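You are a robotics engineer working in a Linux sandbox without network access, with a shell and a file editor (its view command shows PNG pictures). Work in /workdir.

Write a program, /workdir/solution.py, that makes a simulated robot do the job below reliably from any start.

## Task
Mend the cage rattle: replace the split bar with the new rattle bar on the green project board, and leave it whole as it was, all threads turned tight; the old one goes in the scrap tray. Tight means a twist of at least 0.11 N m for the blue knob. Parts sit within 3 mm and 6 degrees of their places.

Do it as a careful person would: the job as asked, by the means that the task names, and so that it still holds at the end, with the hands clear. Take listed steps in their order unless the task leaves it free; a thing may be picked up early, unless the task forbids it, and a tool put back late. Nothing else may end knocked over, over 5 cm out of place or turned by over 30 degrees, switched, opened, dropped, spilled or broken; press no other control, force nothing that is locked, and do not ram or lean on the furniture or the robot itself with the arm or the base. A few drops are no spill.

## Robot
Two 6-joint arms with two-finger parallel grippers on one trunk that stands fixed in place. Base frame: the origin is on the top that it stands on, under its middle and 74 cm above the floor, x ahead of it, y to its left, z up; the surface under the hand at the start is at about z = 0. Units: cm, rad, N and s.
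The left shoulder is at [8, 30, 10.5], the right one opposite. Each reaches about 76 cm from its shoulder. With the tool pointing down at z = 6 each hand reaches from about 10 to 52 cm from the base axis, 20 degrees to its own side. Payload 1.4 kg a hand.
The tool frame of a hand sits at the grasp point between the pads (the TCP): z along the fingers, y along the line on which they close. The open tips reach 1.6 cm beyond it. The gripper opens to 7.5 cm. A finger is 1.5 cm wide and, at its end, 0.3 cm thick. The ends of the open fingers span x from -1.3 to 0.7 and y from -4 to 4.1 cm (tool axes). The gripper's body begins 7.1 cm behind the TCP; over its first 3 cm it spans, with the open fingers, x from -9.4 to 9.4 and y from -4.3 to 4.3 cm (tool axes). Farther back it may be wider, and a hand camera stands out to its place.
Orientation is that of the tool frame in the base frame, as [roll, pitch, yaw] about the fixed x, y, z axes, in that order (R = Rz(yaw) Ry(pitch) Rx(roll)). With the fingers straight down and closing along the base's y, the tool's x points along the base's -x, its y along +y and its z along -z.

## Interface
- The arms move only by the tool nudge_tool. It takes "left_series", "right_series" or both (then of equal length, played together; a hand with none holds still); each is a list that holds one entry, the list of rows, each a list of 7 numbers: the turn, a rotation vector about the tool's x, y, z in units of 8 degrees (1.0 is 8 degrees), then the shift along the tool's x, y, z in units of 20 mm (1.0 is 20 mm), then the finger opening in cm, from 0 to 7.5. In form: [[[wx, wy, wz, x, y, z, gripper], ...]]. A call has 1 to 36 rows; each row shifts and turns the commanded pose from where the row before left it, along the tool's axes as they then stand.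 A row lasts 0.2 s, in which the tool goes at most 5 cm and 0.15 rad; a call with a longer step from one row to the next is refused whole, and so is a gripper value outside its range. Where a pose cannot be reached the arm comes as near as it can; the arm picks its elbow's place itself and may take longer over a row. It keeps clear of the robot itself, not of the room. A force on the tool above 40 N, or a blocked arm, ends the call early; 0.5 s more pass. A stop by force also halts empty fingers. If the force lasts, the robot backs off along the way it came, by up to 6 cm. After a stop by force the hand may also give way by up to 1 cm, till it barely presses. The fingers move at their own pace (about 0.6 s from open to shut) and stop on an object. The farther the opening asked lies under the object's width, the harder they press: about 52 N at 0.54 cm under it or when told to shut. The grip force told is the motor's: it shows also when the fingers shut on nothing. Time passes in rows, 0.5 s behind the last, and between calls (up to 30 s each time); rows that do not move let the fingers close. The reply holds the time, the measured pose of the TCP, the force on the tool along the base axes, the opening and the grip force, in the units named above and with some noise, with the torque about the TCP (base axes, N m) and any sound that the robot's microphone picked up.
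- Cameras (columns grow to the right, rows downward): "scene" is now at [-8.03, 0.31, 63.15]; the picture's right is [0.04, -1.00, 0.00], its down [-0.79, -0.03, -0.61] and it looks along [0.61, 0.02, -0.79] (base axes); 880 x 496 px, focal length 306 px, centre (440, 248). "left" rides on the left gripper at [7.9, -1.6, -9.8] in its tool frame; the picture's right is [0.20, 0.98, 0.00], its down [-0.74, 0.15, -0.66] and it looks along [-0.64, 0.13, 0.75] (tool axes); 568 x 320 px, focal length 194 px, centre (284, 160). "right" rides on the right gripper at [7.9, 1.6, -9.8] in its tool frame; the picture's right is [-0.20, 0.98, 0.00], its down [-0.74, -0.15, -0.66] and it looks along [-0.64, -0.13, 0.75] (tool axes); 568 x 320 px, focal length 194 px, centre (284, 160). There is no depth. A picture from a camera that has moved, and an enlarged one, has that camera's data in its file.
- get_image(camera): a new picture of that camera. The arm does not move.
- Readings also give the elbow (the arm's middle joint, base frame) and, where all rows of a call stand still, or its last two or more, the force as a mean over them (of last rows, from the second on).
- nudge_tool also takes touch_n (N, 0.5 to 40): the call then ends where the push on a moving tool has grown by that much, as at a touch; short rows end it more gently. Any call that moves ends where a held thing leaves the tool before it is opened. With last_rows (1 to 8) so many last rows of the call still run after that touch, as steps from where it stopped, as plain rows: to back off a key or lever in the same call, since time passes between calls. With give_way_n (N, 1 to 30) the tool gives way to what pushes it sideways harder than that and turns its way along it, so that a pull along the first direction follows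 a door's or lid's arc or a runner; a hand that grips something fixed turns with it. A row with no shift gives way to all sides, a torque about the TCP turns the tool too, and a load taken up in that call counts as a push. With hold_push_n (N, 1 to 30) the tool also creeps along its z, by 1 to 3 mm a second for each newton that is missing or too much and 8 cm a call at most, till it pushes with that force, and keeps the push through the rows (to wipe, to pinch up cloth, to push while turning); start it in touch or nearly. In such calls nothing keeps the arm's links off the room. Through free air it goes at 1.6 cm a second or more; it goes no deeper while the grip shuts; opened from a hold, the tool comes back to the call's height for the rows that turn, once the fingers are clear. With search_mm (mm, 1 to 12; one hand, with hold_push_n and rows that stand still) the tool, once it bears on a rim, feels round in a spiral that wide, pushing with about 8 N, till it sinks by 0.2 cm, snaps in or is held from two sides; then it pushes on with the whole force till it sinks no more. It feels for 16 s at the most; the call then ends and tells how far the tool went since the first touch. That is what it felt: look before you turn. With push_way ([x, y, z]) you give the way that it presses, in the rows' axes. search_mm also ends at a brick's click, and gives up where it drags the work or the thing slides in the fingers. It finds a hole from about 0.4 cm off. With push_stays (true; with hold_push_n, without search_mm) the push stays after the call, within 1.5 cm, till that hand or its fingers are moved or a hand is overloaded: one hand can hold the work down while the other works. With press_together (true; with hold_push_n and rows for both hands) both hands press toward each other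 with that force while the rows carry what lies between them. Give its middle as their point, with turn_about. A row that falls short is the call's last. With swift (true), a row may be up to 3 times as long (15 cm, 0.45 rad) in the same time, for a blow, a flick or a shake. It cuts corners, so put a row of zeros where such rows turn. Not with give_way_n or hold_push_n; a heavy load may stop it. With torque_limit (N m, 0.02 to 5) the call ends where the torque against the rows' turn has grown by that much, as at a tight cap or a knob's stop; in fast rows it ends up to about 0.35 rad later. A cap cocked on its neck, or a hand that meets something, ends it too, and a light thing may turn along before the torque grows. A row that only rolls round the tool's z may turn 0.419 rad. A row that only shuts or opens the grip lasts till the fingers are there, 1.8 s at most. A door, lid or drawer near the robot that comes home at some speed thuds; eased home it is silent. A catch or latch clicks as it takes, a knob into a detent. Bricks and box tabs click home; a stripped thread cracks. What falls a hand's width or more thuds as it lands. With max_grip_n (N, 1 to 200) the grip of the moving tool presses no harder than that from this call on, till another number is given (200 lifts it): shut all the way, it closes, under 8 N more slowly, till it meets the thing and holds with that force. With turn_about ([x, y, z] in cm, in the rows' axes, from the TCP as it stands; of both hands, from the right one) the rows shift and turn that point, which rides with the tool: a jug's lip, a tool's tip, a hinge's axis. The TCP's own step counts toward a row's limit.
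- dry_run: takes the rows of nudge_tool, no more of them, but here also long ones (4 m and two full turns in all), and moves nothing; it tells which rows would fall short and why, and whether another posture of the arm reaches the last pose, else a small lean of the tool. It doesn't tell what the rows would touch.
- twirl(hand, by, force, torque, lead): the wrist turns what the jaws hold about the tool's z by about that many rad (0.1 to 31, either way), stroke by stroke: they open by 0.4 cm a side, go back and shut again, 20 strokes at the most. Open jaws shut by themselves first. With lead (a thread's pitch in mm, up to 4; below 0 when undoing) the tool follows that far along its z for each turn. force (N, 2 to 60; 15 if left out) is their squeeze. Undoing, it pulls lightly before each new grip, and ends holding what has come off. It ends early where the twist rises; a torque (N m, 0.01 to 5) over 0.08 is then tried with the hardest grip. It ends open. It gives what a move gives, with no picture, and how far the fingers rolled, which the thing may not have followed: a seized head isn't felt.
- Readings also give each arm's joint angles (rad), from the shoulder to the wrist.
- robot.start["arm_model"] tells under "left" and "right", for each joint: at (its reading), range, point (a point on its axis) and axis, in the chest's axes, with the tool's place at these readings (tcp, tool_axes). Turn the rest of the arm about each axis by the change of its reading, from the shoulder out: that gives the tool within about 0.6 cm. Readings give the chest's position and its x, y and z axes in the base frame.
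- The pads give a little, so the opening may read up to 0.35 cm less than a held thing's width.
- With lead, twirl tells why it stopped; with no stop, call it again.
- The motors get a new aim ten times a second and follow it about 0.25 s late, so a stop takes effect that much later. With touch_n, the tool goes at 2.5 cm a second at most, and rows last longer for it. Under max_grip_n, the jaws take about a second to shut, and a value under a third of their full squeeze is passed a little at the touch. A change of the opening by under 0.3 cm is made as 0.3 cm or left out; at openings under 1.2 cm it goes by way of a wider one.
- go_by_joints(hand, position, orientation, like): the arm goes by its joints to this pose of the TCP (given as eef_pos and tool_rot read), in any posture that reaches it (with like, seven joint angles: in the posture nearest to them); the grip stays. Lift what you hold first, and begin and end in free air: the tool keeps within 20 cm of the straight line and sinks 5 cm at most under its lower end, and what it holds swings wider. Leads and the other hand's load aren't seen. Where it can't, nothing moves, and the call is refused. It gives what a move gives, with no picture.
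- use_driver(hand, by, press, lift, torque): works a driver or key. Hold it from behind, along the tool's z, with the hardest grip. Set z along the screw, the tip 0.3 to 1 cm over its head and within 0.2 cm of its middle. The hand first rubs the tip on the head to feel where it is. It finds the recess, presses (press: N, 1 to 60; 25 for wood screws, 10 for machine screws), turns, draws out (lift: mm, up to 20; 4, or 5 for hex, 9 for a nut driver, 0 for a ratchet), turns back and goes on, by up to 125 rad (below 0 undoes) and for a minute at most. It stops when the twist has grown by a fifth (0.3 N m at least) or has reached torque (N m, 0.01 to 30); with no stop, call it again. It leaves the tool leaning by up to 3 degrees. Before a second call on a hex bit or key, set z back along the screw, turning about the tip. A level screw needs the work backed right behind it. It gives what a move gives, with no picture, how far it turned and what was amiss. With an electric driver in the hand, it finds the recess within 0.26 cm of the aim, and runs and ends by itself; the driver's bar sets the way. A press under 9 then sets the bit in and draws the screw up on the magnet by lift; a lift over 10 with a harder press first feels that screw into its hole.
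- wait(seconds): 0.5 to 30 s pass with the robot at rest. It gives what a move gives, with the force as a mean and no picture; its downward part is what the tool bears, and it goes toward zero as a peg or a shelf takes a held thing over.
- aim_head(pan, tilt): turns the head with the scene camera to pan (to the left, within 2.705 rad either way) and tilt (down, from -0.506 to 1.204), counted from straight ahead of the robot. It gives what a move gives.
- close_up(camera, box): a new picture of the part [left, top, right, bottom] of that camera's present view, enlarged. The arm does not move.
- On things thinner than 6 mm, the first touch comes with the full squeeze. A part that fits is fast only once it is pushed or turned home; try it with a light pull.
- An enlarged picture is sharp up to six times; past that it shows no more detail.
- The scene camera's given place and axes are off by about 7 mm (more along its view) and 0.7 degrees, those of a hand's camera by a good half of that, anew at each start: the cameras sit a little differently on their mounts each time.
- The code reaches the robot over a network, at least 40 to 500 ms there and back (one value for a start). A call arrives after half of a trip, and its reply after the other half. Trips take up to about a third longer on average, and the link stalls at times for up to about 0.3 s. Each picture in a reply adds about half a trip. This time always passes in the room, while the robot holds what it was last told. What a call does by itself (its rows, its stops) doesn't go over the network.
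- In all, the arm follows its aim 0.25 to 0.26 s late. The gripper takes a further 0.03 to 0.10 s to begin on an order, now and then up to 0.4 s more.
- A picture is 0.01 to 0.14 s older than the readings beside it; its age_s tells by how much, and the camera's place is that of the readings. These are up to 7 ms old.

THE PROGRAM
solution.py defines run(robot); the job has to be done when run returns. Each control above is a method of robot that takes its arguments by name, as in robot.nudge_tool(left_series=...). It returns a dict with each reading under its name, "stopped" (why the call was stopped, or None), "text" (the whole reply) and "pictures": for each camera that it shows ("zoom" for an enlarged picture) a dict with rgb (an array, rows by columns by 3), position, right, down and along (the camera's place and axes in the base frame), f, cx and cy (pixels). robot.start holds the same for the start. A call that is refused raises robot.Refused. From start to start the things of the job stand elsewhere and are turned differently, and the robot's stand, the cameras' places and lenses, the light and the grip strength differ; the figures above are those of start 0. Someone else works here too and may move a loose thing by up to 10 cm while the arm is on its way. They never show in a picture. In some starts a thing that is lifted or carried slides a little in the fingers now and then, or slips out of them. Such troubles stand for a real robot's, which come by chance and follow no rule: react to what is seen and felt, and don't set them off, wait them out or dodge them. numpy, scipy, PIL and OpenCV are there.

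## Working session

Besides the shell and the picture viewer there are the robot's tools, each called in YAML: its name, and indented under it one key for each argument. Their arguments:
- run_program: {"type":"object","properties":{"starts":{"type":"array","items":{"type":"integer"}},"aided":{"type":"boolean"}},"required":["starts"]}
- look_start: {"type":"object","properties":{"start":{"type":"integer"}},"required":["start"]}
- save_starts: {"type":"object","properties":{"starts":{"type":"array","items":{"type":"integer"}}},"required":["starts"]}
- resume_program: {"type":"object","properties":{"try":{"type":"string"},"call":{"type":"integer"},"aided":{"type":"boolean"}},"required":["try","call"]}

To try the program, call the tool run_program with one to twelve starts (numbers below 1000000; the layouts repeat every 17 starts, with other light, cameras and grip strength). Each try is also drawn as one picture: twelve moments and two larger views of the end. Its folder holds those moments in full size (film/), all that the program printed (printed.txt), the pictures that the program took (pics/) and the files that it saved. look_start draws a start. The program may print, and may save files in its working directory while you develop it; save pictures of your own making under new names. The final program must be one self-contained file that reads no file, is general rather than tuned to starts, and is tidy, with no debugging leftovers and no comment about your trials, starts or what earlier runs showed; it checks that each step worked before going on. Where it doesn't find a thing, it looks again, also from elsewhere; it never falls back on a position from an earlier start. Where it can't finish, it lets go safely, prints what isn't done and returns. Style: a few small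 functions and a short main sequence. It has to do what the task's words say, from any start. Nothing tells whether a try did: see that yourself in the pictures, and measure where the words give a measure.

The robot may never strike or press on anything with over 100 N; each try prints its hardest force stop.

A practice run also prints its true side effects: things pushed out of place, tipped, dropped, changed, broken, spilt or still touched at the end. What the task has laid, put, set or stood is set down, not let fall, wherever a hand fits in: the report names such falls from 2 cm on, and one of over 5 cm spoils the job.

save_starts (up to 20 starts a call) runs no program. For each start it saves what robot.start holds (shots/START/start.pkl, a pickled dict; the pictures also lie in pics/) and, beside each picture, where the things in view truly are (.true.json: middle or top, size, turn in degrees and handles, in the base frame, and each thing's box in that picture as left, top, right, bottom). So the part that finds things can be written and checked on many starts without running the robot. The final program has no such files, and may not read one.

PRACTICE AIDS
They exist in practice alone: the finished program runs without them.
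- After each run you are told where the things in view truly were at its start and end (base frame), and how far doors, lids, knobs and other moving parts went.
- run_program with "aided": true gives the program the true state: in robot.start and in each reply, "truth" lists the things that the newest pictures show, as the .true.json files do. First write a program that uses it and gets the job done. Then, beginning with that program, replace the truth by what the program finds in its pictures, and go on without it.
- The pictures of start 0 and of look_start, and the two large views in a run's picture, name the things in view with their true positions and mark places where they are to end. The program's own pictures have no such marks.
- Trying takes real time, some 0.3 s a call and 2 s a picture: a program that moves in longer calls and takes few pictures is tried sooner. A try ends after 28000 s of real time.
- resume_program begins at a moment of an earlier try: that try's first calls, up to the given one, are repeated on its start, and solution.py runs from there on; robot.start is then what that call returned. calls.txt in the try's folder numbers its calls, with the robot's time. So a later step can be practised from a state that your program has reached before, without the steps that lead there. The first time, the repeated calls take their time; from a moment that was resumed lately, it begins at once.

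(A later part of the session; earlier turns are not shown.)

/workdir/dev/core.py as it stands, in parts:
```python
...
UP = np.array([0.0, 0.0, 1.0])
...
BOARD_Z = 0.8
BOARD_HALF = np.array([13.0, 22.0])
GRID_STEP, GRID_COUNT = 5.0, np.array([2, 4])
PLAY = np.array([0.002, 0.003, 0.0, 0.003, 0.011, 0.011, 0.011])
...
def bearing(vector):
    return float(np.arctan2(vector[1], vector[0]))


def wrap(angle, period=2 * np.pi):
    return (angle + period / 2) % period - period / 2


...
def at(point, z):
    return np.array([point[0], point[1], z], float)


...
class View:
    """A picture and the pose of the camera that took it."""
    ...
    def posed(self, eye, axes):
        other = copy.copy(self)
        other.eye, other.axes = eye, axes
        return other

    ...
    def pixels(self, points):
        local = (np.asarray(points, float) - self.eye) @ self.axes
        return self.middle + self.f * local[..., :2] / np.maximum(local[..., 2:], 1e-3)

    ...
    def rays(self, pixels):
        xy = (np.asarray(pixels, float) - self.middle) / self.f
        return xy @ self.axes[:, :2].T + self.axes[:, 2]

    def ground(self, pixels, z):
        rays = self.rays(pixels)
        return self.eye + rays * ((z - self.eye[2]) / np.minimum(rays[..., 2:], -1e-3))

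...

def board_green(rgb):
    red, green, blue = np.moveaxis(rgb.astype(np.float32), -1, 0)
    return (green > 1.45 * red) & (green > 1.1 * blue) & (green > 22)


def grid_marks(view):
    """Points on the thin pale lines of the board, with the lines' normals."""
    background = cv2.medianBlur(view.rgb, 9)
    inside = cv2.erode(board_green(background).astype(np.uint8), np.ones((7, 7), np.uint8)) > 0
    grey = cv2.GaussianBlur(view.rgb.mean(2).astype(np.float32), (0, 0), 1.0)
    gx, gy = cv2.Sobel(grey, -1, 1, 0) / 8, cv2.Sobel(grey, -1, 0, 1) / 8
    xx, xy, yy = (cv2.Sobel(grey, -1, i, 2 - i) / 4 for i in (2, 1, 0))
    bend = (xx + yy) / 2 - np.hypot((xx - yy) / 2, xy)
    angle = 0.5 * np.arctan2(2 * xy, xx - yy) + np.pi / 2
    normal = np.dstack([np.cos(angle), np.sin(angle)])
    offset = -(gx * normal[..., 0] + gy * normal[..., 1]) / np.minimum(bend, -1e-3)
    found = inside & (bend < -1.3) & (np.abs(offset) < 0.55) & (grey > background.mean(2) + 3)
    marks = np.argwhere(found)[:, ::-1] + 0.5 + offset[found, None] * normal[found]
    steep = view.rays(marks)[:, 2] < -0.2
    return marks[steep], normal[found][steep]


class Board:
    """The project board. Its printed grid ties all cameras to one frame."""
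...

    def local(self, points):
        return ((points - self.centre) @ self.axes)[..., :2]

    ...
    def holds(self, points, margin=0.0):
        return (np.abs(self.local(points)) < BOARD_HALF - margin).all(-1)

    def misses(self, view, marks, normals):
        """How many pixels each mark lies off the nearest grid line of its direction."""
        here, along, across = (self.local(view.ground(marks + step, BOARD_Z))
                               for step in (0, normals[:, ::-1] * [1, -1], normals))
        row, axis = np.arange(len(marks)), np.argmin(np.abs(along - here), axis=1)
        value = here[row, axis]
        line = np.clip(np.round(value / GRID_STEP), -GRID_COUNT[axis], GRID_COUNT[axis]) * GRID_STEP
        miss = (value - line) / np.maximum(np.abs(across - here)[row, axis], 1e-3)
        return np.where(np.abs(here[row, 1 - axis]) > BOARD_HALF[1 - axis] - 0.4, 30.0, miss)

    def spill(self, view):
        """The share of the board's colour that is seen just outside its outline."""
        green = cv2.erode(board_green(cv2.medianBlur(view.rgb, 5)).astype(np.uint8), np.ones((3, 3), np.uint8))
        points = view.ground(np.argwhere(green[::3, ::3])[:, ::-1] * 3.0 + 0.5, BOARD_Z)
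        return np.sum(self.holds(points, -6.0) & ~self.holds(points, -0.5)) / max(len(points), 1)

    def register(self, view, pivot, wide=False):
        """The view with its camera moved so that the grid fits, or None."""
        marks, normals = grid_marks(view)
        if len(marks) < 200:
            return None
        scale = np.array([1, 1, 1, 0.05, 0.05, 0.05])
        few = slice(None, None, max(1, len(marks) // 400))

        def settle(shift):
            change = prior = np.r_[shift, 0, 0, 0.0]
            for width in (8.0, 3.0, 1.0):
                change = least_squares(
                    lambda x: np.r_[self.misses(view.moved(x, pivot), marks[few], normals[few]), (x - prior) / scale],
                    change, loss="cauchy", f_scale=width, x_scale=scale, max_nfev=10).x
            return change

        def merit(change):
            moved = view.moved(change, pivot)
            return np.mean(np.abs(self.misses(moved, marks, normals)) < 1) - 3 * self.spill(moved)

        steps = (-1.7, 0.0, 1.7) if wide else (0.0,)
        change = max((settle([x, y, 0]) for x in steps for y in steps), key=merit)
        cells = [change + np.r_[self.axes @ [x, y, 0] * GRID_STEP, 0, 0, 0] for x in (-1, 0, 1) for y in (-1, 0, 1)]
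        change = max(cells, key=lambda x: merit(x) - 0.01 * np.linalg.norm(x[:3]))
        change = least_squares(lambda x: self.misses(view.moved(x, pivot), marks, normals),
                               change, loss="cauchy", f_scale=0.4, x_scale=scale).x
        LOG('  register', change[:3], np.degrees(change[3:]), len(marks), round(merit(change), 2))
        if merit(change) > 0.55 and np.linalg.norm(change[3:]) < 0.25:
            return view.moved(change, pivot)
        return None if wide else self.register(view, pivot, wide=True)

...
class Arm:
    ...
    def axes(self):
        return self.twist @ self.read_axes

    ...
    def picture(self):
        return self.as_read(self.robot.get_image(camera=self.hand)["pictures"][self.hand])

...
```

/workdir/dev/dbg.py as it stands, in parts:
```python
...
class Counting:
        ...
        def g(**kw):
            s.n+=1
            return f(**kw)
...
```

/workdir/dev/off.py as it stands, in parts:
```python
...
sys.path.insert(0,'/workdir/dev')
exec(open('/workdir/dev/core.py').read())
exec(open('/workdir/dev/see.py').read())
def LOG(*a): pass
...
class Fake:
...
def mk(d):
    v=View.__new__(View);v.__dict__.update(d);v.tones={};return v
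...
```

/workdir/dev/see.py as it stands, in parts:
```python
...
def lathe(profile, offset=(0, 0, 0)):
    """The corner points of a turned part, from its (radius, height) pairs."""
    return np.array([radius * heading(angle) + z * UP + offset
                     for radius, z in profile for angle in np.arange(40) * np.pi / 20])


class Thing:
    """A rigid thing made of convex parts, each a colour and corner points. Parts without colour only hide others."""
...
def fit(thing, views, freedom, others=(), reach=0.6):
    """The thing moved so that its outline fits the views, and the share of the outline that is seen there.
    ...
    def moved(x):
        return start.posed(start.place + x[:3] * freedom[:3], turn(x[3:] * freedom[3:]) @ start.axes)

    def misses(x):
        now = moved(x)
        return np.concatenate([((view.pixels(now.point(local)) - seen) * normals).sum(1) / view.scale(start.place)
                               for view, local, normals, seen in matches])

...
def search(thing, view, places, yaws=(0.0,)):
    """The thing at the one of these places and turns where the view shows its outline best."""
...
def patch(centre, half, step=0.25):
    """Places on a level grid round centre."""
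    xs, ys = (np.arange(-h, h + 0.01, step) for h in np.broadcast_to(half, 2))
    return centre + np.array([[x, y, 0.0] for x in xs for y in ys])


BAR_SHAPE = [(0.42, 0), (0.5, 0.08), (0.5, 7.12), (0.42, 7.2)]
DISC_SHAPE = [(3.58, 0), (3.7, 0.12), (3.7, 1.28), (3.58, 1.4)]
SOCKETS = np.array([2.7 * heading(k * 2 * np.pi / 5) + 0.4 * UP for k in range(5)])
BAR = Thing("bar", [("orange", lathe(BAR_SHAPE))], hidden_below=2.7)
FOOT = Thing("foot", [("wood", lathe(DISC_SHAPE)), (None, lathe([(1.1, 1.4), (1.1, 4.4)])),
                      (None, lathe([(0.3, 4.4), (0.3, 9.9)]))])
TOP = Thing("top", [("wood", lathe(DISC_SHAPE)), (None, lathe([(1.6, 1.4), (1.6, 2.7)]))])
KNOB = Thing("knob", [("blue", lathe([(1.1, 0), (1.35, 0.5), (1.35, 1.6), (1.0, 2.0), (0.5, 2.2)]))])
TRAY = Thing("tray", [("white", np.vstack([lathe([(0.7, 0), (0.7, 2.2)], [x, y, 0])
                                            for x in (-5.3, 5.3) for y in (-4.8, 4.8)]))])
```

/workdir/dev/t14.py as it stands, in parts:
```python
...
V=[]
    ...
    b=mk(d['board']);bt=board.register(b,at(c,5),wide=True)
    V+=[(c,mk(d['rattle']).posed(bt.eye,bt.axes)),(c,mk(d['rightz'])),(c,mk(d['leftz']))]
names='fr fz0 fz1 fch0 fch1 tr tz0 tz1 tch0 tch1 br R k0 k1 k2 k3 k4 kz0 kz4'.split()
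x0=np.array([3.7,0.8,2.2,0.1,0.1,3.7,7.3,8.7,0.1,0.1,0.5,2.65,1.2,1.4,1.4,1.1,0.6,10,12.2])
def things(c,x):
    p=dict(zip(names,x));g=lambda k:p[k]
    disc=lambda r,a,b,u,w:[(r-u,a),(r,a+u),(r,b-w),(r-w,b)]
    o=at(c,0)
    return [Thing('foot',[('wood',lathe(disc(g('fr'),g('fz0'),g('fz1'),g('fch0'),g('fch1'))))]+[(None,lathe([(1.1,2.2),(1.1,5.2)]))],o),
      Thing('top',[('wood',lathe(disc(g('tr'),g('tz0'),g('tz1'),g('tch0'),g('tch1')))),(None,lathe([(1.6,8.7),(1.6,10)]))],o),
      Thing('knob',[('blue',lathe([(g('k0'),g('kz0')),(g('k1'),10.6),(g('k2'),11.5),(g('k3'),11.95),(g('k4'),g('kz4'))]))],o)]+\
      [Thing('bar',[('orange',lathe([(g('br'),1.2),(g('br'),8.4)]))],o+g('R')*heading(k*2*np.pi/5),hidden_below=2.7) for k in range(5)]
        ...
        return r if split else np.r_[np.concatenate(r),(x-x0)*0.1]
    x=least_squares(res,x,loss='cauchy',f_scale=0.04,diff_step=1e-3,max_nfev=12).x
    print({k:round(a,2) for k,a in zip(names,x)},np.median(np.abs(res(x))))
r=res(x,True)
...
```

```bash
cd /workdir; cat > dev/t15.py <<'E'
exec(open('/workdir/dev/off.py').read())
for n in (2,3,4,7,9):
    d=pickle.load(open(f'/workdir/runs/023_start{n}/v.pkl','rb'));c=d['c'];board=Board(c,0)
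    for name in ('right','left','rightz','board'):
        v=mk(d[name])
        if name=='board': v=board.register(v,at(c,5),wide=True)
        m,nr=grid_marks(v)
        def res(x,extra):
            w=v.moved(x[:6],at(c,8));w.f=v.f*(1+x[6]*extra[0])
            q=(m-v.middle)/v.f;mm=v.middle+v.f*q*(1+x[7]*extra[1]*(q**2).sum(1,keepdims=True))+x[8:10]*extra[2]
            return np.r_[board.misses(w,mm,nr),x[6:]*1e-3]
        s=''
        for extra in ((0,0,0),(1,0,0),(0,1,0),(0,0,1)):
            f=least_squares(res,np.zeros(10),args=(extra,),loss='cauchy',f_scale=0.4,x_scale=[1,1,1,.05,.05,.05,.05,.05,5,5])
            s+=f' | {np.median(np.abs(f.fun)):.3f} d{f.x[:3]} {np.round(f.x[6:][np.array([extra[0],extra[1],extra[2],extra[2]])>0],3).tolist()}'
        print(n,name,len(m),round(v.f),v.middle,s)
E
python3 dev/t15.py
```

```text
2 right 1462 194 [284. 160.]  | 0.173 d[-0. -0.  0.] [] | 0.103 d[-0.17 -0.02  0.13] [0.016] | 0.183 d[-0.01 -0.    0.01] [-0.001] | 0.085 d[-0.06  0.05 -0.4 ] [3.136, 2.812]
2 left 1261 194 [284. 160.]  | 0.127 d[ 0. -0. -0.] [] | 0.124 d[-0.09  0.06  0.07] [0.007] | 0.131 d[ 0.01 -0.   -0.01] [0.0] | 0.102 d[-0.11 -0.14 -0.29] [1.81, 3.209]
2 rightz 1431 423 [188.2 324.4]  | 0.112 d[ 0.03  0.01 -0.04] [] | 0.121 d[-0.06 -0.02  0.05] [0.007] | 0.116 d[ 0.04  0.01 -0.06] [0.001] | 0.087 d[-0.04  0.07 -0.32] [4.441, 5.313]
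2 board 3688 935 [437.1 270. ]  | 0.207 d[-0.  0.  0.] [] | 0.179 d[-1.1  -0.04  1.47] [0.024] | 0.196 d[ 0.07  0.   -0.1 ] [0.03] | 0.179 d[-0.98  0.07 -0.87] [1.529, -16.74]
3 right 1416 194 [284. 160.]  | 0.147 d[ 0. -0.  0.] [] | 0.095 d[-0.17 -0.03  0.17] [0.016] | 0.137 d[-0.01 -0.01  0.02] [-0.002] | 0.073 d[-0.1   0.05 -0.32] [2.595, 2.69]
3 left 1066 194 [284. 160.]  | 0.110 d[ 0. -0.  0.] [] | 0.109 d[ 0. -0. -0.] [-0.0] | 0.109 d[ 0. -0. -0.] [0.0] | 0.096 d[-0.11 -0.14 -0.06] [1.948, 0.924]
3 rightz 1374 423 [125.1 317.8]  | 0.102 d[ 0.05  0.02 -0.  ] [] | 0.110 d[-0.06 -0.01  0.1 ] [0.008] | 0.101 d[ 0.05  0.02 -0.01] [0.001] | 0.080 d[-0.05  0.08 -0.26] [3.898, 5.188]
3 board 5401 1066 [434.1 158.5]  | 0.274 d[ 0. -0. -0.] [] | 0.209 d[-1.24 -0.06  1.67] [0.03] | 0.237 d[ 0.14  0.   -0.21] [0.039] | 0.210 d[-1.1   0.04 -1.04] [1.799, -23.569]
4 right 1496 194 [284. 160.]  | 0.160 d[ 0.  0. -0.] [] | 0.125 d[-0.18 -0.02  0.15] [0.015] | 0.153 d[-0.01 -0.01  0.02] [-0.002] | 0.092 d[-0.09  0.05 -0.38] [3.038, 2.534]
4 left 1386 194 [284. 160.]  | 0.111 d[ 0. -0. -0.] [] | 0.109 d[ 0.01 -0.01 -0.01] [-0.001] | 0.110 d[-0.  0.  0.] [-0.0] | 0.113 d[-0.11 -0.13 -0.09] [1.731, 1.311]
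4 rightz 1446 425 [192.2 310.7]  | 0.112 d[ 0.03  0.02 -0.02] [] | 0.124 d[-0.1  -0.01  0.1 ] [0.009] | 0.113 d[ 0.03  0.02 -0.02] [0.0] | 0.080 d[-0.08  0.08 -0.33] [5.213, 5.328]
4 board 4858 1158 [448.8 214.3]  | 0.232 d[ 0. -0. -0.] [] | 0.181 d[-1.3   0.06  1.76] [0.03] | 0.219 d[ 0.1  -0.01 -0.15] [0.036] | 0.182 d[-1.16 -0.08 -1.06] [-2.624, -25.78]
7 right 1490 194 [284. 160.]  | 0.127 d[ 0. -0.  0.] [] | 0.114 d[-0.13 -0.02  0.1 ] [0.012] | 0.123 d[-0. -0.  0.] [-0.0] | 0.085 d[-0.07  0.06 -0.35] [2.554, 2.438]
7 left 1389 194 [284. 160.]  | 0.134 d[ 0. -0. -0.] [] | 0.135 d[-0.04  0.03  0.03] [0.003] | 0.139 d[ 0.01 -0.   -0.01] [0.0] | 0.118 d[-0.11 -0.13 -0.25] [1.563, 2.766]
7 rightz 1490 425 [187.9 312.9]  | 0.083 d[ 0.04  0.03 -0.03] [] | 0.106 d[-0.03  0.    0.04] [0.005] | 0.088 d[ 0.05  0.03 -0.03] [0.001] | 0.076 d[-0.04  0.1  -0.28] [3.737, 4.723]
7 board 3683 962 [434.1 270. ]  | 0.196 d[-0.  0.  0.] [] | 0.176 d[-1.17 -0.05  1.59] [0.026] | 0.185 d[ 0.06  0.   -0.09] [0.027] | 0.177 d[-1.04  0.06 -0.91] [1.404, -18.088]
9 right 1230 194 [284. 160.]  | 0.151 d[-0.  0. -0.] [] | 0.087 d[-0.2  -0.02  0.18] [0.017] | 0.144 d[-0.02 -0.01  0.03] [-0.003] | 0.074 d[-0.1   0.05 -0.36] [2.902, 2.87]
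9 left 847 194 [284. 160.]  | 0.115 d[ 0. -0. -0.] [] | 0.116 d[-0.09  0.06  0.06] [0.007] | 0.117 d[ 0.01 -0.   -0.01] [0.0] | 0.097 d[-0.12 -0.16 -0.4 ] [1.792, 4.681]
9 rightz 1135 423 [153.4 317.8]  | 0.111 d[ 0.04  0.02 -0.  ] [] | 0.110 d[-0.08 -0.01  0.12] [0.01] | 0.116 d[ 0.04  0.03 -0.01] [0.001] | 0.093 d[-0.07  0.09 -0.3 ] [4.818, 5.806]
9 board 3625 928 [437.1 270. ]  | 0.203 d[-0.  0.  0.] [] | 0.171 d[-1.15 -0.03  1.55] [0.026] | 0.180 d[ 0.07  0.   -0.1 ] [0.03] | 0.173 d[-1.02  0.04 -0.91] [1.192, -17.423]
```

```bash
cd /workdir; cat > dev/t16.py <<'E'
exec(open('/workdir/dev/off.py').read())
from scipy.sparse import lil_matrix
D=[]
for n in (2,3,4,7,9):
    d=pickle.load(open(f'/workdir/runs/023_start{n}/v.pkl','rb'));c=d['c'];board=Board(c,0)
    for name in ('right','left','board'):
        v=mk(d[name])
        if name=='board': v=board.register(v,at(c,5),wide=True)
        m,nr=grid_marks(v);ok=np.abs(board.misses(v,m,nr))<1.5;m,nr=m[ok][::3],nr[ok][::3]
        here,along,across=(board.local(v.ground(m+s,BOARD_Z)) for s in (0,nr[:,::-1]*[1,-1],nr))
        row=np.arange(len(m));ax=np.argmin(np.abs(along-here),1);idx=np.round(here[row,ax]/5).astype(int)
        D.append((name,c,board,v,m,ax,np.where(ax==0,idx+2,idx+9),np.abs(across-here)[row,ax]))
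base=np.r_[np.arange(-2,3),np.arange(-4,5)]*5.
def res(x):
    L=base+x[:14];out=[]
    for k,(name,c,board,v,m,ax,li,sc) in enumerate(D):
        h=board.local(v.moved(x[14+6*k:20+6*k],at(c,8)).ground(m,BOARD_Z))
        out.append((h[np.arange(len(m)),ax]-L[li])/sc)
    return np.r_[np.concatenate(out),100*x[[2,9]],100*(x[13]-x[5])]
x0=np.zeros(14+6*len(D));print(np.median(np.abs(res(x0))))
f=least_squares(res,x0,loss='soft_l1',f_scale=0.3,x_scale='jac')
print(np.median(np.abs(f.fun)),(base+f.x[:14])[:5],(base+f.x[:14])[5:])
for k,d in enumerate(D): print(d[0],f.x[14+6*k:17+6*k],np.degrees(f.x[17+6*k:20+6*k]))
E
time python3 dev/t16.py
```

```text
0.17169392320908836
0.08323304048095728 [-9.89 -4.94 -0.    5.    9.94] [-19.97 -14.98  -9.98  -4.99  -0.     5.05  10.04  15.03  20.03]
right [ 0.13  0.02 -0.06] [0.06 0.33 0.11]
left [ 0.1   0.   -0.04] [0.18 0.37 0.2 ]
board [ 0.13  0.03 -0.03] [0.05 0.55 0.06]
right [ 0.12  0.02 -0.05] [0.09 0.29 0.12]
left [ 0.1   0.01 -0.05] [0.13 0.34 0.19]
board [ 0.16  0.02 -0.06] [0.14 0.66 0.1 ]
right [ 0.12  0.02 -0.05] [0.11 0.29 0.12]
left [ 0.1   0.01 -0.05] [0.14 0.38 0.17]
board [ 0.15  0.03 -0.05] [0.08 0.62 0.07]
right [ 0.13  0.02 -0.05] [0.1  0.33 0.11]
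left [ 0.1   0.01 -0.04] [0.15 0.34 0.19]
board [ 0.12  0.02 -0.02] [0.06 0.55 0.06]
right [ 0.12  0.02 -0.05] [0.1  0.31 0.12]
left [ 0.11  0.01 -0.03] [0.2  0.44 0.18]
board [ 0.12  0.02 -0.02] [0.06 0.55 0.06]
real	0m5.780s
user	0m9.119s
sys	0m0.174s
```

```bash
cd /workdir; python3 - <<'E'
s=open('dev/core.py').read()
s=s.replace("GRID_STEP, GRID_COUNT = 5.0, np.array([2, 4])","GRID_STEP, GRID_COUNT = np.array([4.915, 4.957]), np.array([2, 4])")
s=s.replace("np.round(value / GRID_STEP), -GRID_COUNT[axis], GRID_COUNT[axis]) * GRID_STEP","np.round(value / GRID_STEP[axis]), -GRID_COUNT[axis], GRID_COUNT[axis]) * GRID_STEP[axis]")
s=s.replace("self.axes @ [x, y, 0] * GRID_STEP, 0, 0, 0]","self.axes[:, :2] @ (GRID_STEP * [x, y]), 0, 0, 0]")
open('dev/core.py','w').write(s)
s=open('dev/t14.py').read()
s=s.replace("""    V+=[(c,mk(d['rattle']).posed(bt.eye,bt.axes)),(c,mk(d['rightz'])),(c,mk(d['leftz']))]""","""    rt=board.register(mk(d['right']),at(c,5));lt=board.register(mk(d['left']),at(c,5))
    V+=[(c,mk(d['rattle']).posed(bt.eye,bt.axes)),(c,mk(d['rightz']).posed(rt.eye,rt.axes)),(c,mk(d['leftz']).posed(lt.eye,lt.axes))]
    v=V[-3][1];bar,q=fit(BAR.posed(at(c,0.8)+[0,13,0]),[v],[1,1,0,0,0,0]);tr,q2=fit(TRAY.posed(at(c,0.8)+[0,-14.5,0]),[bt],[1,1,0,0,0,0.2]);print(bar.place-at(c,0),round(q,2),tr.place-at(c,0),round(q2,2))""")
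s=s.replace("k4 kz0 kz4'","k4 kz0 kz4 ox oy'").replace("10,12.2])","10,12.2,0.001,0.001])").replace("o=at(c,0)\n","o=at(c,0)+[g('ox'),g('oy'),0]\n").replace("round(a,2)","round(float(a),2)").replace("diff_step=1e-3","x_scale=0.1")
open('dev/t14.py','w').write(s)
E
python3 dev/t14.py
```

```text
[-0.04 12.98  0.8 ] 1.0 [  0.24 -14.51   0.8 ] 0.71
[-0.04 12.98  0.8 ] 1.0 [  0.21 -14.51   0.8 ] 0.72
[-0.05 12.98  0.8 ] 1.0 [  0.23 -14.54   0.8 ] 0.72
[-0.05 12.98  0.8 ] 1.0 [  0.24 -14.51   0.8 ] 0.72
[-0.05 12.99  0.8 ] 1.0 [  0.22 -14.53   0.8 ] 0.7
[-0.06 12.98  0.8 ] 1.0 [  0.24 -14.51   0.8 ] 0.72
[-0.05 12.99  0.8 ] 1.0 [  0.23 -14.54   0.8 ] 0.7
[-0.05 12.98  0.8 ] 1.0 [  0.26 -14.52   0.8 ] 0.71
{'fr': 3.7, 'fz0': 0.84, 'fz1': 2.19, 'fch0': 0.08, 'fch1': 0.07, 'tr': 3.7, 'tz0': 7.32, 'tz1': 8.65, 'tch0': 0.06, 'tch1': -0.01, 'br': 0.49, 'R': 2.71, 'k0': 1.29, 'k1': 1.43, 'k2': 1.4, 'k3': 1.15, 'k4': 0.58, 'kz0': 10.02, 'kz4': 12.15, 'ox': -0.03, 'oy': -0.0} 0.016030500486561797
{'fr': 3.7, 'fz0': 0.9, 'fz1': 2.16, 'fch0': 0.02, 'fch1': 0.04, 'tr': 3.7, 'tz0': 7.38, 'tz1': 8.65, 'tch0': 0.0, 'tch1': -0.01, 'br': 0.49, 'R': 2.71, 'k0': 1.29, 'k1': 1.43, 'k2': 1.4, 'k3': 1.15, 'k4': 0.56, 'kz0': 10.02, 'kz4': 12.15, 'ox': -0.03, 'oy': -0.0} 0.01601098804980019
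{'fr': 3.7, 'fz0': 0.9, 'fz1': 2.16, 'fch0': 0.02, 'fch1': 0.04, 'tr': 3.7, 'tz0': 7.37, 'tz1': 8.65, 'tch0': 0.0, 'tch1': -0.01, 'br': 0.49, 'R': 2.71, 'k0': 1.29, 'k1': 1.43, 'k2': 1.4, 'k3': 1.15, 'k4': 0.56, 'kz0': 10.02, 'kz4': 12.15, 'ox': -0.03, 'oy': -0.0} 0.016015686250457815
0 0 695 [-0.03 -0.01  0.01]
0 1 641 [-0.02  0.    0.02]
0 2 489 [-0.04  0.    0.03]
0 4 5 [-0.    0.01  0.01]
0 5 156 [-0.01  0.    0.02]
0 6 155 [-0.01 -0.    0.02]
0 7 10 [-0.02 -0.01 -0.  ]
1 0 650 [-0.01  0.03  0.09]
1 1 588 [-0.05 -0.    0.04]
1 2 491 [-0.08 -0.    0.04]
1 3 2 [-0.19 -0.17 -0.15]
1 5 211 [-0.01  0.01  0.05]
1 6 96 [-0.02 -0.    0.01]
1 7 195 [-0.01  0.    0.02]
2 0 392 [-0.06 -0.01  0.02]
2 1 619 [-0.03  0.    0.03]
2 2 485 [-0.05 -0.    0.04]
2 4 31 [-0.06 -0.03  0.02]
2 5 187 [-0.03 -0.01  0.01]
2 6 31 [-0.03 -0.02  0.01]
```

```bash
cd /workdir; python3 - <<'E'
s=open('dev/see.py').read()
s=s.replace("[(3.58, 0), (3.7, 0.12), (3.7, 1.28), (3.58, 1.4)]","[(3.62, 0), (3.7, 0.08), (3.7, 1.32), (3.62, 1.4)]")
s=s.replace("[(1.1, 0), (1.35, 0.5), (1.35, 1.6), (1.0, 2.0), (0.5, 2.2)]","[(1.28, 0), (1.43, 0.6), (1.4, 1.5), (1.15, 1.95), (0.55, 2.17)]")
s=s.replace("lathe([(0.7, 0), (0.7, 2.2)]","lathe([(0.3, 0), (0.7, 2.2)]")
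open('dev/see.py','w').write(s)
E
cat > dev/t17.py <<'E'
exec(open('/workdir/dev/off.py').read())
import json,glob
def stats(v,c):
    h,w=v.rgb.shape[:2];px=np.dstack(np.meshgrid(np.arange(w)+.5,np.arange(h)+.5));g=v.ground(px,0.8)-c
    rgb=cv2.medianBlur(v.rgb,7).astype(float)+2;r=np.log(rgb[...,1]/rgb[...,0]);b=np.log(rgb[...,1]/rgb[...,2])
    ins=(np.abs(g[...,0])<11)&(np.abs(g[...,1])<20)&(r>0.1)&(b>0.05)&(v.rays(px)[...,2]<-.2)&(g[...,1]>-7);out=(np.abs(g[...,0])<20)&(np.abs(g[...,1])<30)&~((np.abs(g[...,0])<15)&(np.abs(g[...,1])<24))&(rgb[...,1]>40)&(v.rays(px)[...,2]<-.2)
    f=lambda a,p:np.percentile(a,p) if len(a) else None
    return f'in {f(r[ins],[3,10,50])} b {f(b[ins],[3])} G {f(rgb[...,1][ins],[2])} out {f(r[out],[50,90,99])}'
for n in range(17):
    s=Fake(n).start;c=np.array([t for t in json.load(open(glob.glob(f'/workdir/shots/{n}/pics/*scene*.true.json')[0]))['things'] if 'board' in t['name']][0]['centre'])
    print(n,stats(View(s['pictures']['scene']),c))
for n in range(2,10):
    d=pickle.load(open(f'/workdir/runs/023_start{n}/v.pkl','rb'))
    print(n,'R',stats(mk(d['right']),d['c']),'\n  L',stats(mk(d['left']),d['c']))
E
python3 dev/t17.py
```

```text
0 in [0.38 0.55 0.79] b [0.37] G [73.] out [0.21 0.25 0.27]
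1 in [0.68 0.82 0.92] b [0.16] G [84.] out [0.25 0.26 0.28]
2 in [0.61 0.73 0.81] b [0.3] G [64.98] out [0.16 0.18 0.21]
3 in [0.65 0.76 0.85] b [0.23] G [79.] out [0.23 0.25 0.27]
4 in [0.64 0.65 0.71] b [0.24] G [89.] out [0.19 0.21 0.22]
5 in [0.59 0.68 0.73] b [0.16] G [80.] out [0.24 0.25 0.27]
6 in [0.6  0.65 0.71] b [0.24] G [82.] out [0.2  0.21 0.22]
7 in [0.68 0.74 0.8 ] b [0.3] G [78.] out [0.2  0.21 0.22]
8 in [0.72 0.76 0.83] b [0.18] G [73.] out [0.2  0.23 0.24]
9 in [0.36 0.42 0.48] b [0.32] G [95.] out [0.12 0.16 0.21]
10 in [0.63 0.66 0.93] b [0.32] G [61.] out [0.22 0.28 0.31]
11 in [0.68 0.72 0.77] b [0.21] G [81.] out [0.22 0.23 0.24]
12 in [0.64 0.75 0.83] b [0.21] G [69.] out [0.24 0.26 0.28]
13 in [0.69 0.83 0.88] b [0.28] G [70.] out [0.2  0.21 0.24]
14 in [0.45 0.52 0.59] b [0.21] G [97.] out [0.17 0.18 0.19]
15 in [0.48 0.56 0.58] b [0.38] G [60.] out [0.14 0.16 0.25]
16 in [0.67 0.98 1.05] b [0.14] G [68.] out [0.32 0.34 0.37]
2 R in [0.53 0.66 0.89] b [0.3] G [65.] out [0.13 0.15 1.25] 
  L in [0.6  0.71 0.81] b [0.24] G [65.] out [0.19 0.2  0.21]
3 R in [0.48 0.71 0.92] b [0.29] G [58.] out [0.17 0.19 1.66] 
  L in [0.64 0.76 0.87] b [0.26] G [64.] out [0.19 0.21 0.24]
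4 R in [0.45 0.59 0.78] b [0.19] G [70.] out [0.19 0.21 1.36] 
  L in [0.53 0.65 0.75] b [0.15] G [82.] out [0.24 0.26 0.27]
5 R in [0.54 0.73 1.04] b [0.11] G [54.] out [0.25 0.28 1.25] 
  L in [0.64 0.66 0.78] b [0.17] G [68.] out [0.21 0.23 0.24]
6 R in [0.56 0.72 0.91] b [0.24] G [62.] out [0.2  0.22 1.23] 
  L in [0.59 0.67 0.75] b [0.2] G [61.] out [0.23 0.25 0.26]
7 R in [0.5  0.64 0.85] b [0.22] G [81.] out [0.24 0.26 0.98] 
  L in [0.45 0.58 0.65] b [0.23] G [72.] out [0.18 0.2  0.21]
8 R in [0.64 0.83 1.01] b [0.17] G [59.] out [0.21 0.23 1.46] 
  L in [0.61 0.76 0.9 ] b [0.1] G [61.] out [0.23 0.24 0.26]
9 R in [0.33 0.43 0.57] b [0.32] G [46.] out [0.11 0.12 1.81] 
  L in [0.32 0.41 0.47] b [0.25] G [66.] out [0.12 0.15 0.16]
```

```bash
cd /workdir; python3 - <<'E'
s=open('dev/core.py').read()
old=s[s.index("def board_green"):s.index("def grid_marks")]
new='''def greenness(rgb):
    """How much greener than red each spot is; zero where it is not green at all."""
    red, green, blue = np.moveaxis(cv2.medianBlur(rgb, 7).astype(np.float32) + 2, -1, 0)
    return np.log(green / red) * (green > 1.06 * np.maximum(red, blue)) * (green > 24)


def board_points(view):
    """Points of the table's plane that show the board's deep green rather than the table's pale one."""
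    green = greenness(view.rgb)[::3, ::3]
    points = view.ground(np.moveaxis(np.indices(green.shape)[::-1], 0, -1) * 3.0 + 0.5, BOARD_Z)
    green = np.uint8(400 * np.minimum(green, 0.6)) * (np.linalg.norm(points, axis=-1) < 75)
    level = cv2.threshold(np.r_[green[green > 0], np.uint8(40)], 0, 1, cv2.THRESH_OTSU)[0]
    deep = cv2.morphologyEx(np.uint8(green > level), cv2.MORPH_OPEN, np.ones((2, 2), np.uint8))
    _, labels = cv2.connectedComponents(deep)
    return points[labels == np.argmax(np.bincount(labels.ravel(), minlength=2)[1:]) + 1]


'''
s=s.replace(old,new)
s=s.replace("inside = cv2.erode(board_green(background).astype(np.uint8), np.ones((7, 7), np.uint8)) > 0","inside = cv2.erode(np.uint8(greenness(background) > 0.25), np.ones((7, 7), np.uint8)) > 0")
old=s[s.index("    def spill"):s.index("    def register")]
s=s.replace(old,'')
s=s.replace("""        few = slice(None, None, max(1, len(marks) // 400))
""","""        few = slice(None, None, max(1, len(marks) // 400))
        green = view.pixels(board_points(view))
""")
s=s.replace("""            return np.mean(np.abs(self.misses(moved, marks, normals)) < 1) - 3 * self.spill(moved)""","""            spill = np.sum(~self.holds(moved.ground(green, BOARD_Z), -0.7)) / max(len(green), 1)
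            return np.mean(np.abs(self.misses(moved, marks, normals)) < 1) - min(3 * spill, 0.3 + spill / 10)""")
s=s.replace("""    def local(self, points):""","""    @classmethod
    def seen_in(cls, view):
        \"\"\"The board as its outline shows it, or None if no whole board is in the picture.\"\"\"
        points = board_points(view)[:, :2].astype(np.float32)
        if len(points) < 100:
            return None
        centre, size, degrees = cv2.minAreaRect(points)
        if np.abs(np.sort(size) - 2 * BOARD_HALF).max() > 3:
            return None
        return cls(centre, wrap(np.radians(degrees + 90 * (size[0] > size[1])), np.pi))

    def local(self, points):""")
open('dev/core.py','w').write(s)
E
cat > dev/t18.py <<'E'
exec(open('/workdir/dev/off.py').read())
import json,glob,time
for n in range(17):
    s=Fake(n).start;c=np.array([t for t in json.load(open(glob.glob(f'/workdir/shots/{n}/pics/*scene*.true.json')[0]))['things'] if 'board' in t['name']][0]['centre'])
    v=View(s['pictures']['scene']);b=Board.seen_in(v);print(n,b and (b.centre-c,round(np.degrees(bearing(b.axes[:,0])),1),cv2.minAreaRect(board_points(v)[:,:2].astype(np.float32))[1]))
def LOG(*a): print(*a)
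for n in range(2,10):
    d=pickle.load(open(f'/workdir/runs/023_start{n}/v.pkl','rb'));t0=time.time()
    b=Board.seen_in(mk(d['scene']));v=b.register(mk(d['board']),b.centre,wide=True)
    print(n,b.centre-d['c'],time.time()-t0);t0=time.time()
    pl=patch(b.centre,[20,30],0.3)
    cage=Thing('rattle',FOOT.parts+[(k,p+6.5*UP) for k,p in TOP.parts]+[(k,p+9.2*UP) for k,p in KNOB.parts])
    for t,yaws in ((cage,[0]),(BAR,[0]),(TRAY,np.arange(0,3.1,0.2))):
        f=search(t,v,pl if t is not TRAY else patch(b.centre,[20,30],0.6),yaws);f2,q=fit(f,[v],[1,1,0,0,0,0.2*(t is TRAY)]);print('  ',t.name,b.local(f.place),b.local(f2.place),round(q,2),round(np.degrees(bearing(f2.axes[:,0]))),round(time.time()-t0,1))
    bb=Board(d['c'],0)
    for k in('left','right'): bb.register(mk(d[k]).moved(np.array([1.5,-1,0.5,.03,-.04,.03]),bb.centre+10*UP),bb.centre+10*UP,wide=True)
E
python3 dev/t18.py
```

```text
0 (array([-2.35,  0.43, -0.4 ]), np.float64(-0.1), (42.48154067993164, 24.329641342163086))
1 (array([-0.46, -0.89, -0.4 ]), np.float64(-0.7), (42.85354995727539, 25.265657424926758))
2 (array([-2.33,  0.17, -0.4 ]), np.float64(-0.2), (42.45884704589844, 24.69095802307129))
3 (array([-0.96, -0.49, -0.4 ]), np.float64(-0.2), (42.38022232055664, 24.740320205688477))
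4 (array([-1.33, -1.1 , -0.4 ]), np.float64(-0.6), (42.90074157714844, 24.976438522338867))
5 (array([ 0.17, -0.77, -0.4 ]), np.float64(-0.8), (44.03657531738281, 26.056095123291016))
6 (array([-1.29, -0.01, -0.4 ]), np.float64(-0.6), (42.85274124145508, 25.21535301208496))
7 (array([-1.15, -0.69, -0.4 ]), np.float64(-0.9), (42.881187438964844, 24.822547912597656))
8 (array([-0.7 , -1.88, -0.4 ]), np.float64(0.7), (25.48894691467285, 43.39946365356445))
9 (array([-1.8 , -0.65, -0.4 ]), np.float64(0.0), (24.94147300720215, 42.765377044677734))
10 (array([-1.91, -0.92, -0.4 ]), np.float64(-0.4), (42.317230224609375, 24.610403060913086))
11 (array([ 0.22, -1.22, -0.4 ]), np.float64(1.0), (26.07650375366211, 44.34957504272461))
12 (array([-0.44,  1.43, -0.4 ]), np.float64(-0.4), (44.301368713378906, 25.996652603149414))
13 (array([-1.59, -0.13, -0.4 ]), np.float64(0.4), (24.21395492553711, 42.46748352050781))
14 (array([-0.76, -0.55, -0.4 ]), np.float64(-0.6), (43.05948257446289, 25.20834732055664))
15 (array([-0.73, -0.79, -0.4 ]), np.float64(0.2), (25.493349075317383, 43.056251525878906))
16 (array([ 0.13, -0.36, -0.4 ]), np.float64(-0.7), (43.93191909790039, 25.494504928588867))
  register [-1.29 -0.73  0.59] [-0.33 -0.42 -0.2 ] 3710 0.92
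2 [-2.33 -0.53 -0.4 ] 0.3198282718658447
   rattle [0.1 0. ] [-0.  0.] 0.99 0 0.3
   bar [-0.24 12.9 ] [-0.04 12.98] 1.0 0 0.3
   tray [ -0.16 -14.4 ] [ -0.12 -14.44] 0.74 0 1.1
  register [-1.33  0.95 -0.69] [-1.56  2.65 -1.53] 1283 0.94
  register [-1.27  1.12 -0.65] [-1.7   2.66 -1.62] 1560 0.9
  register [-1.09 -0.49  0.79] [-0.35 -0.51 -0.16] 5557 0.8
3 [-1.   -0.26 -0.4 ] 0.3487832546234131
   rattle [0.1 0. ] [-0.01  0.  ] 0.99 0 0.2
   bar [-0.24 12.9 ] [-0.04 12.98] 1.0 0 0.3
   tray [ -0.16 -14.4 ] [ -0.14 -14.42] 0.71 -1 1.0
  register [-1.35  0.93 -0.72] [-1.62  2.58 -1.54] 1085 0.93
  register [-1.28  1.13 -0.64] [-1.66  2.64 -1.62] 1538 0.89
  register [-1.09 -0.51  0.53] [ 0.31 -0.33 -0.2 ] 4873 0.94
4 [-1.38 -1.22 -0.4 ] 0.3397946357727051
   rattle [0.1 0. ] [-0.01  0.  ] 0.99 0 0.2
   bar [-0.07 12.9 ] [-0.05 12.99] 1.0 0 0.3
   tray [ -0.  -14.4] [ -0.14 -14.46] 0.8 -1 1.0
  register [-1.34  0.93 -0.71] [-1.59  2.63 -1.54] 1454 0.94
  register [-1.27  1.12 -0.65] [-1.66  2.67 -1.62] 1636 0.93
  register [ 0.17 -0.59 -1.32] [-0.23  0.37 -0.05] 5053 0.83
5 [-0.07 -0.54 -0.4 ] 0.3563070297241211
   rattle [-0.2 -0. ] [-0. -0.] 0.99 0 0.2
   bar [-0.35 12.9 ] [-0.05 12.97] 1.0 0 0.3
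   tray [ -0.03 -14.4 ] [ -0.12 -14.43] 0.74 -1 1.1
  register [-1.33  0.94 -0.69] [-1.54  2.7  -1.53] 1425 0.92
  register [-1.32  1.1  -0.61] [-1.63  2.58 -1.7 ] 1451 0.89
  register [-1.39 -0.53  0.65] [-0.5   0.01  0.13] 3734 0.95
6 [-1.31 -0.03 -0.4 ] 0.329378604888916
   rattle [ 0.1 -0. ] [-0.  0.] 0.97 0 0.2
   bar [-0.2 12.9] [-0.04 12.99] 1.0 0 0.3
   tray [ -0.21 -14.4 ] [ -0.14 -14.45] 0.71 0 1.1
  register [-1.33  0.93 -0.7 ] [-1.54  2.67 -1.52] 1194 0.96
  register [-1.26  1.11 -0.65] [-1.65  2.67 -1.63] 1571 0.95
  register [-1.21 -0.75  0.29] [-0.12  0.08 -0.11] 3697 0.94
7 [-1.12 -0.76 -0.4 ] 0.3497040271759033
   rattle [0.1 0. ] [-0.  0.] 0.98 0 0.3
   bar [-0.25 12.9 ] [-0.05 12.99] 1.0 0 0.4
   tray [ -0.14 -14.4 ] [ -0.12 -14.42] 0.77 -1 1.2
  register [-1.32  0.95 -0.7 ] [-1.57  2.65 -1.53] 1428 0.91
  register [-1.27  1.13 -0.65] [-1.68  2.65 -1.63] 1579 0.93
  register [-0.99 -0.61  0.24] [ 1.08 -0.18  0.58] 4258 0.95
8 [-1.21 -1.8  -0.4 ] 0.3658335208892822
   rattle [ 0.1 -0. ] [-0.    0.01] 1.0 0 0.2
   bar [-0.35 12.9 ] [-0.04 12.99] 1.0 0 0.3
   tray [ -0.37 -14.4 ] [ -0.14 -14.45] 0.71 1 1.1
  register [-1.33  0.93 -0.7 ] [-1.55  2.67 -1.53] 1219 0.94
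  register [-1.27  1.11 -0.65] [-1.64  2.67 -1.61] 1665 0.91
  register [-1.11 -0.7   0.  ] [-0.61 -0.41 -0.42] 3657 0.94
9 [-1.88 -0.52 -0.4 ] 0.3404123783111572
   rattle [0.1 0. ] [0.01 0.  ] 0.96 0 0.2
   bar [-0.23 12.9 ] [-0.07 12.98] 1.0 0 0.3
   tray [ -0.17 -14.4 ] [ -0.1  -14.44] 0.74 0 1.0
  register [-1.31  0.95 -0.68] [-1.53  2.69 -1.52] 1208 0.94
  register [-1.28  1.12 -0.64] [-1.67  2.65 -1.61] 1522 0.96
```

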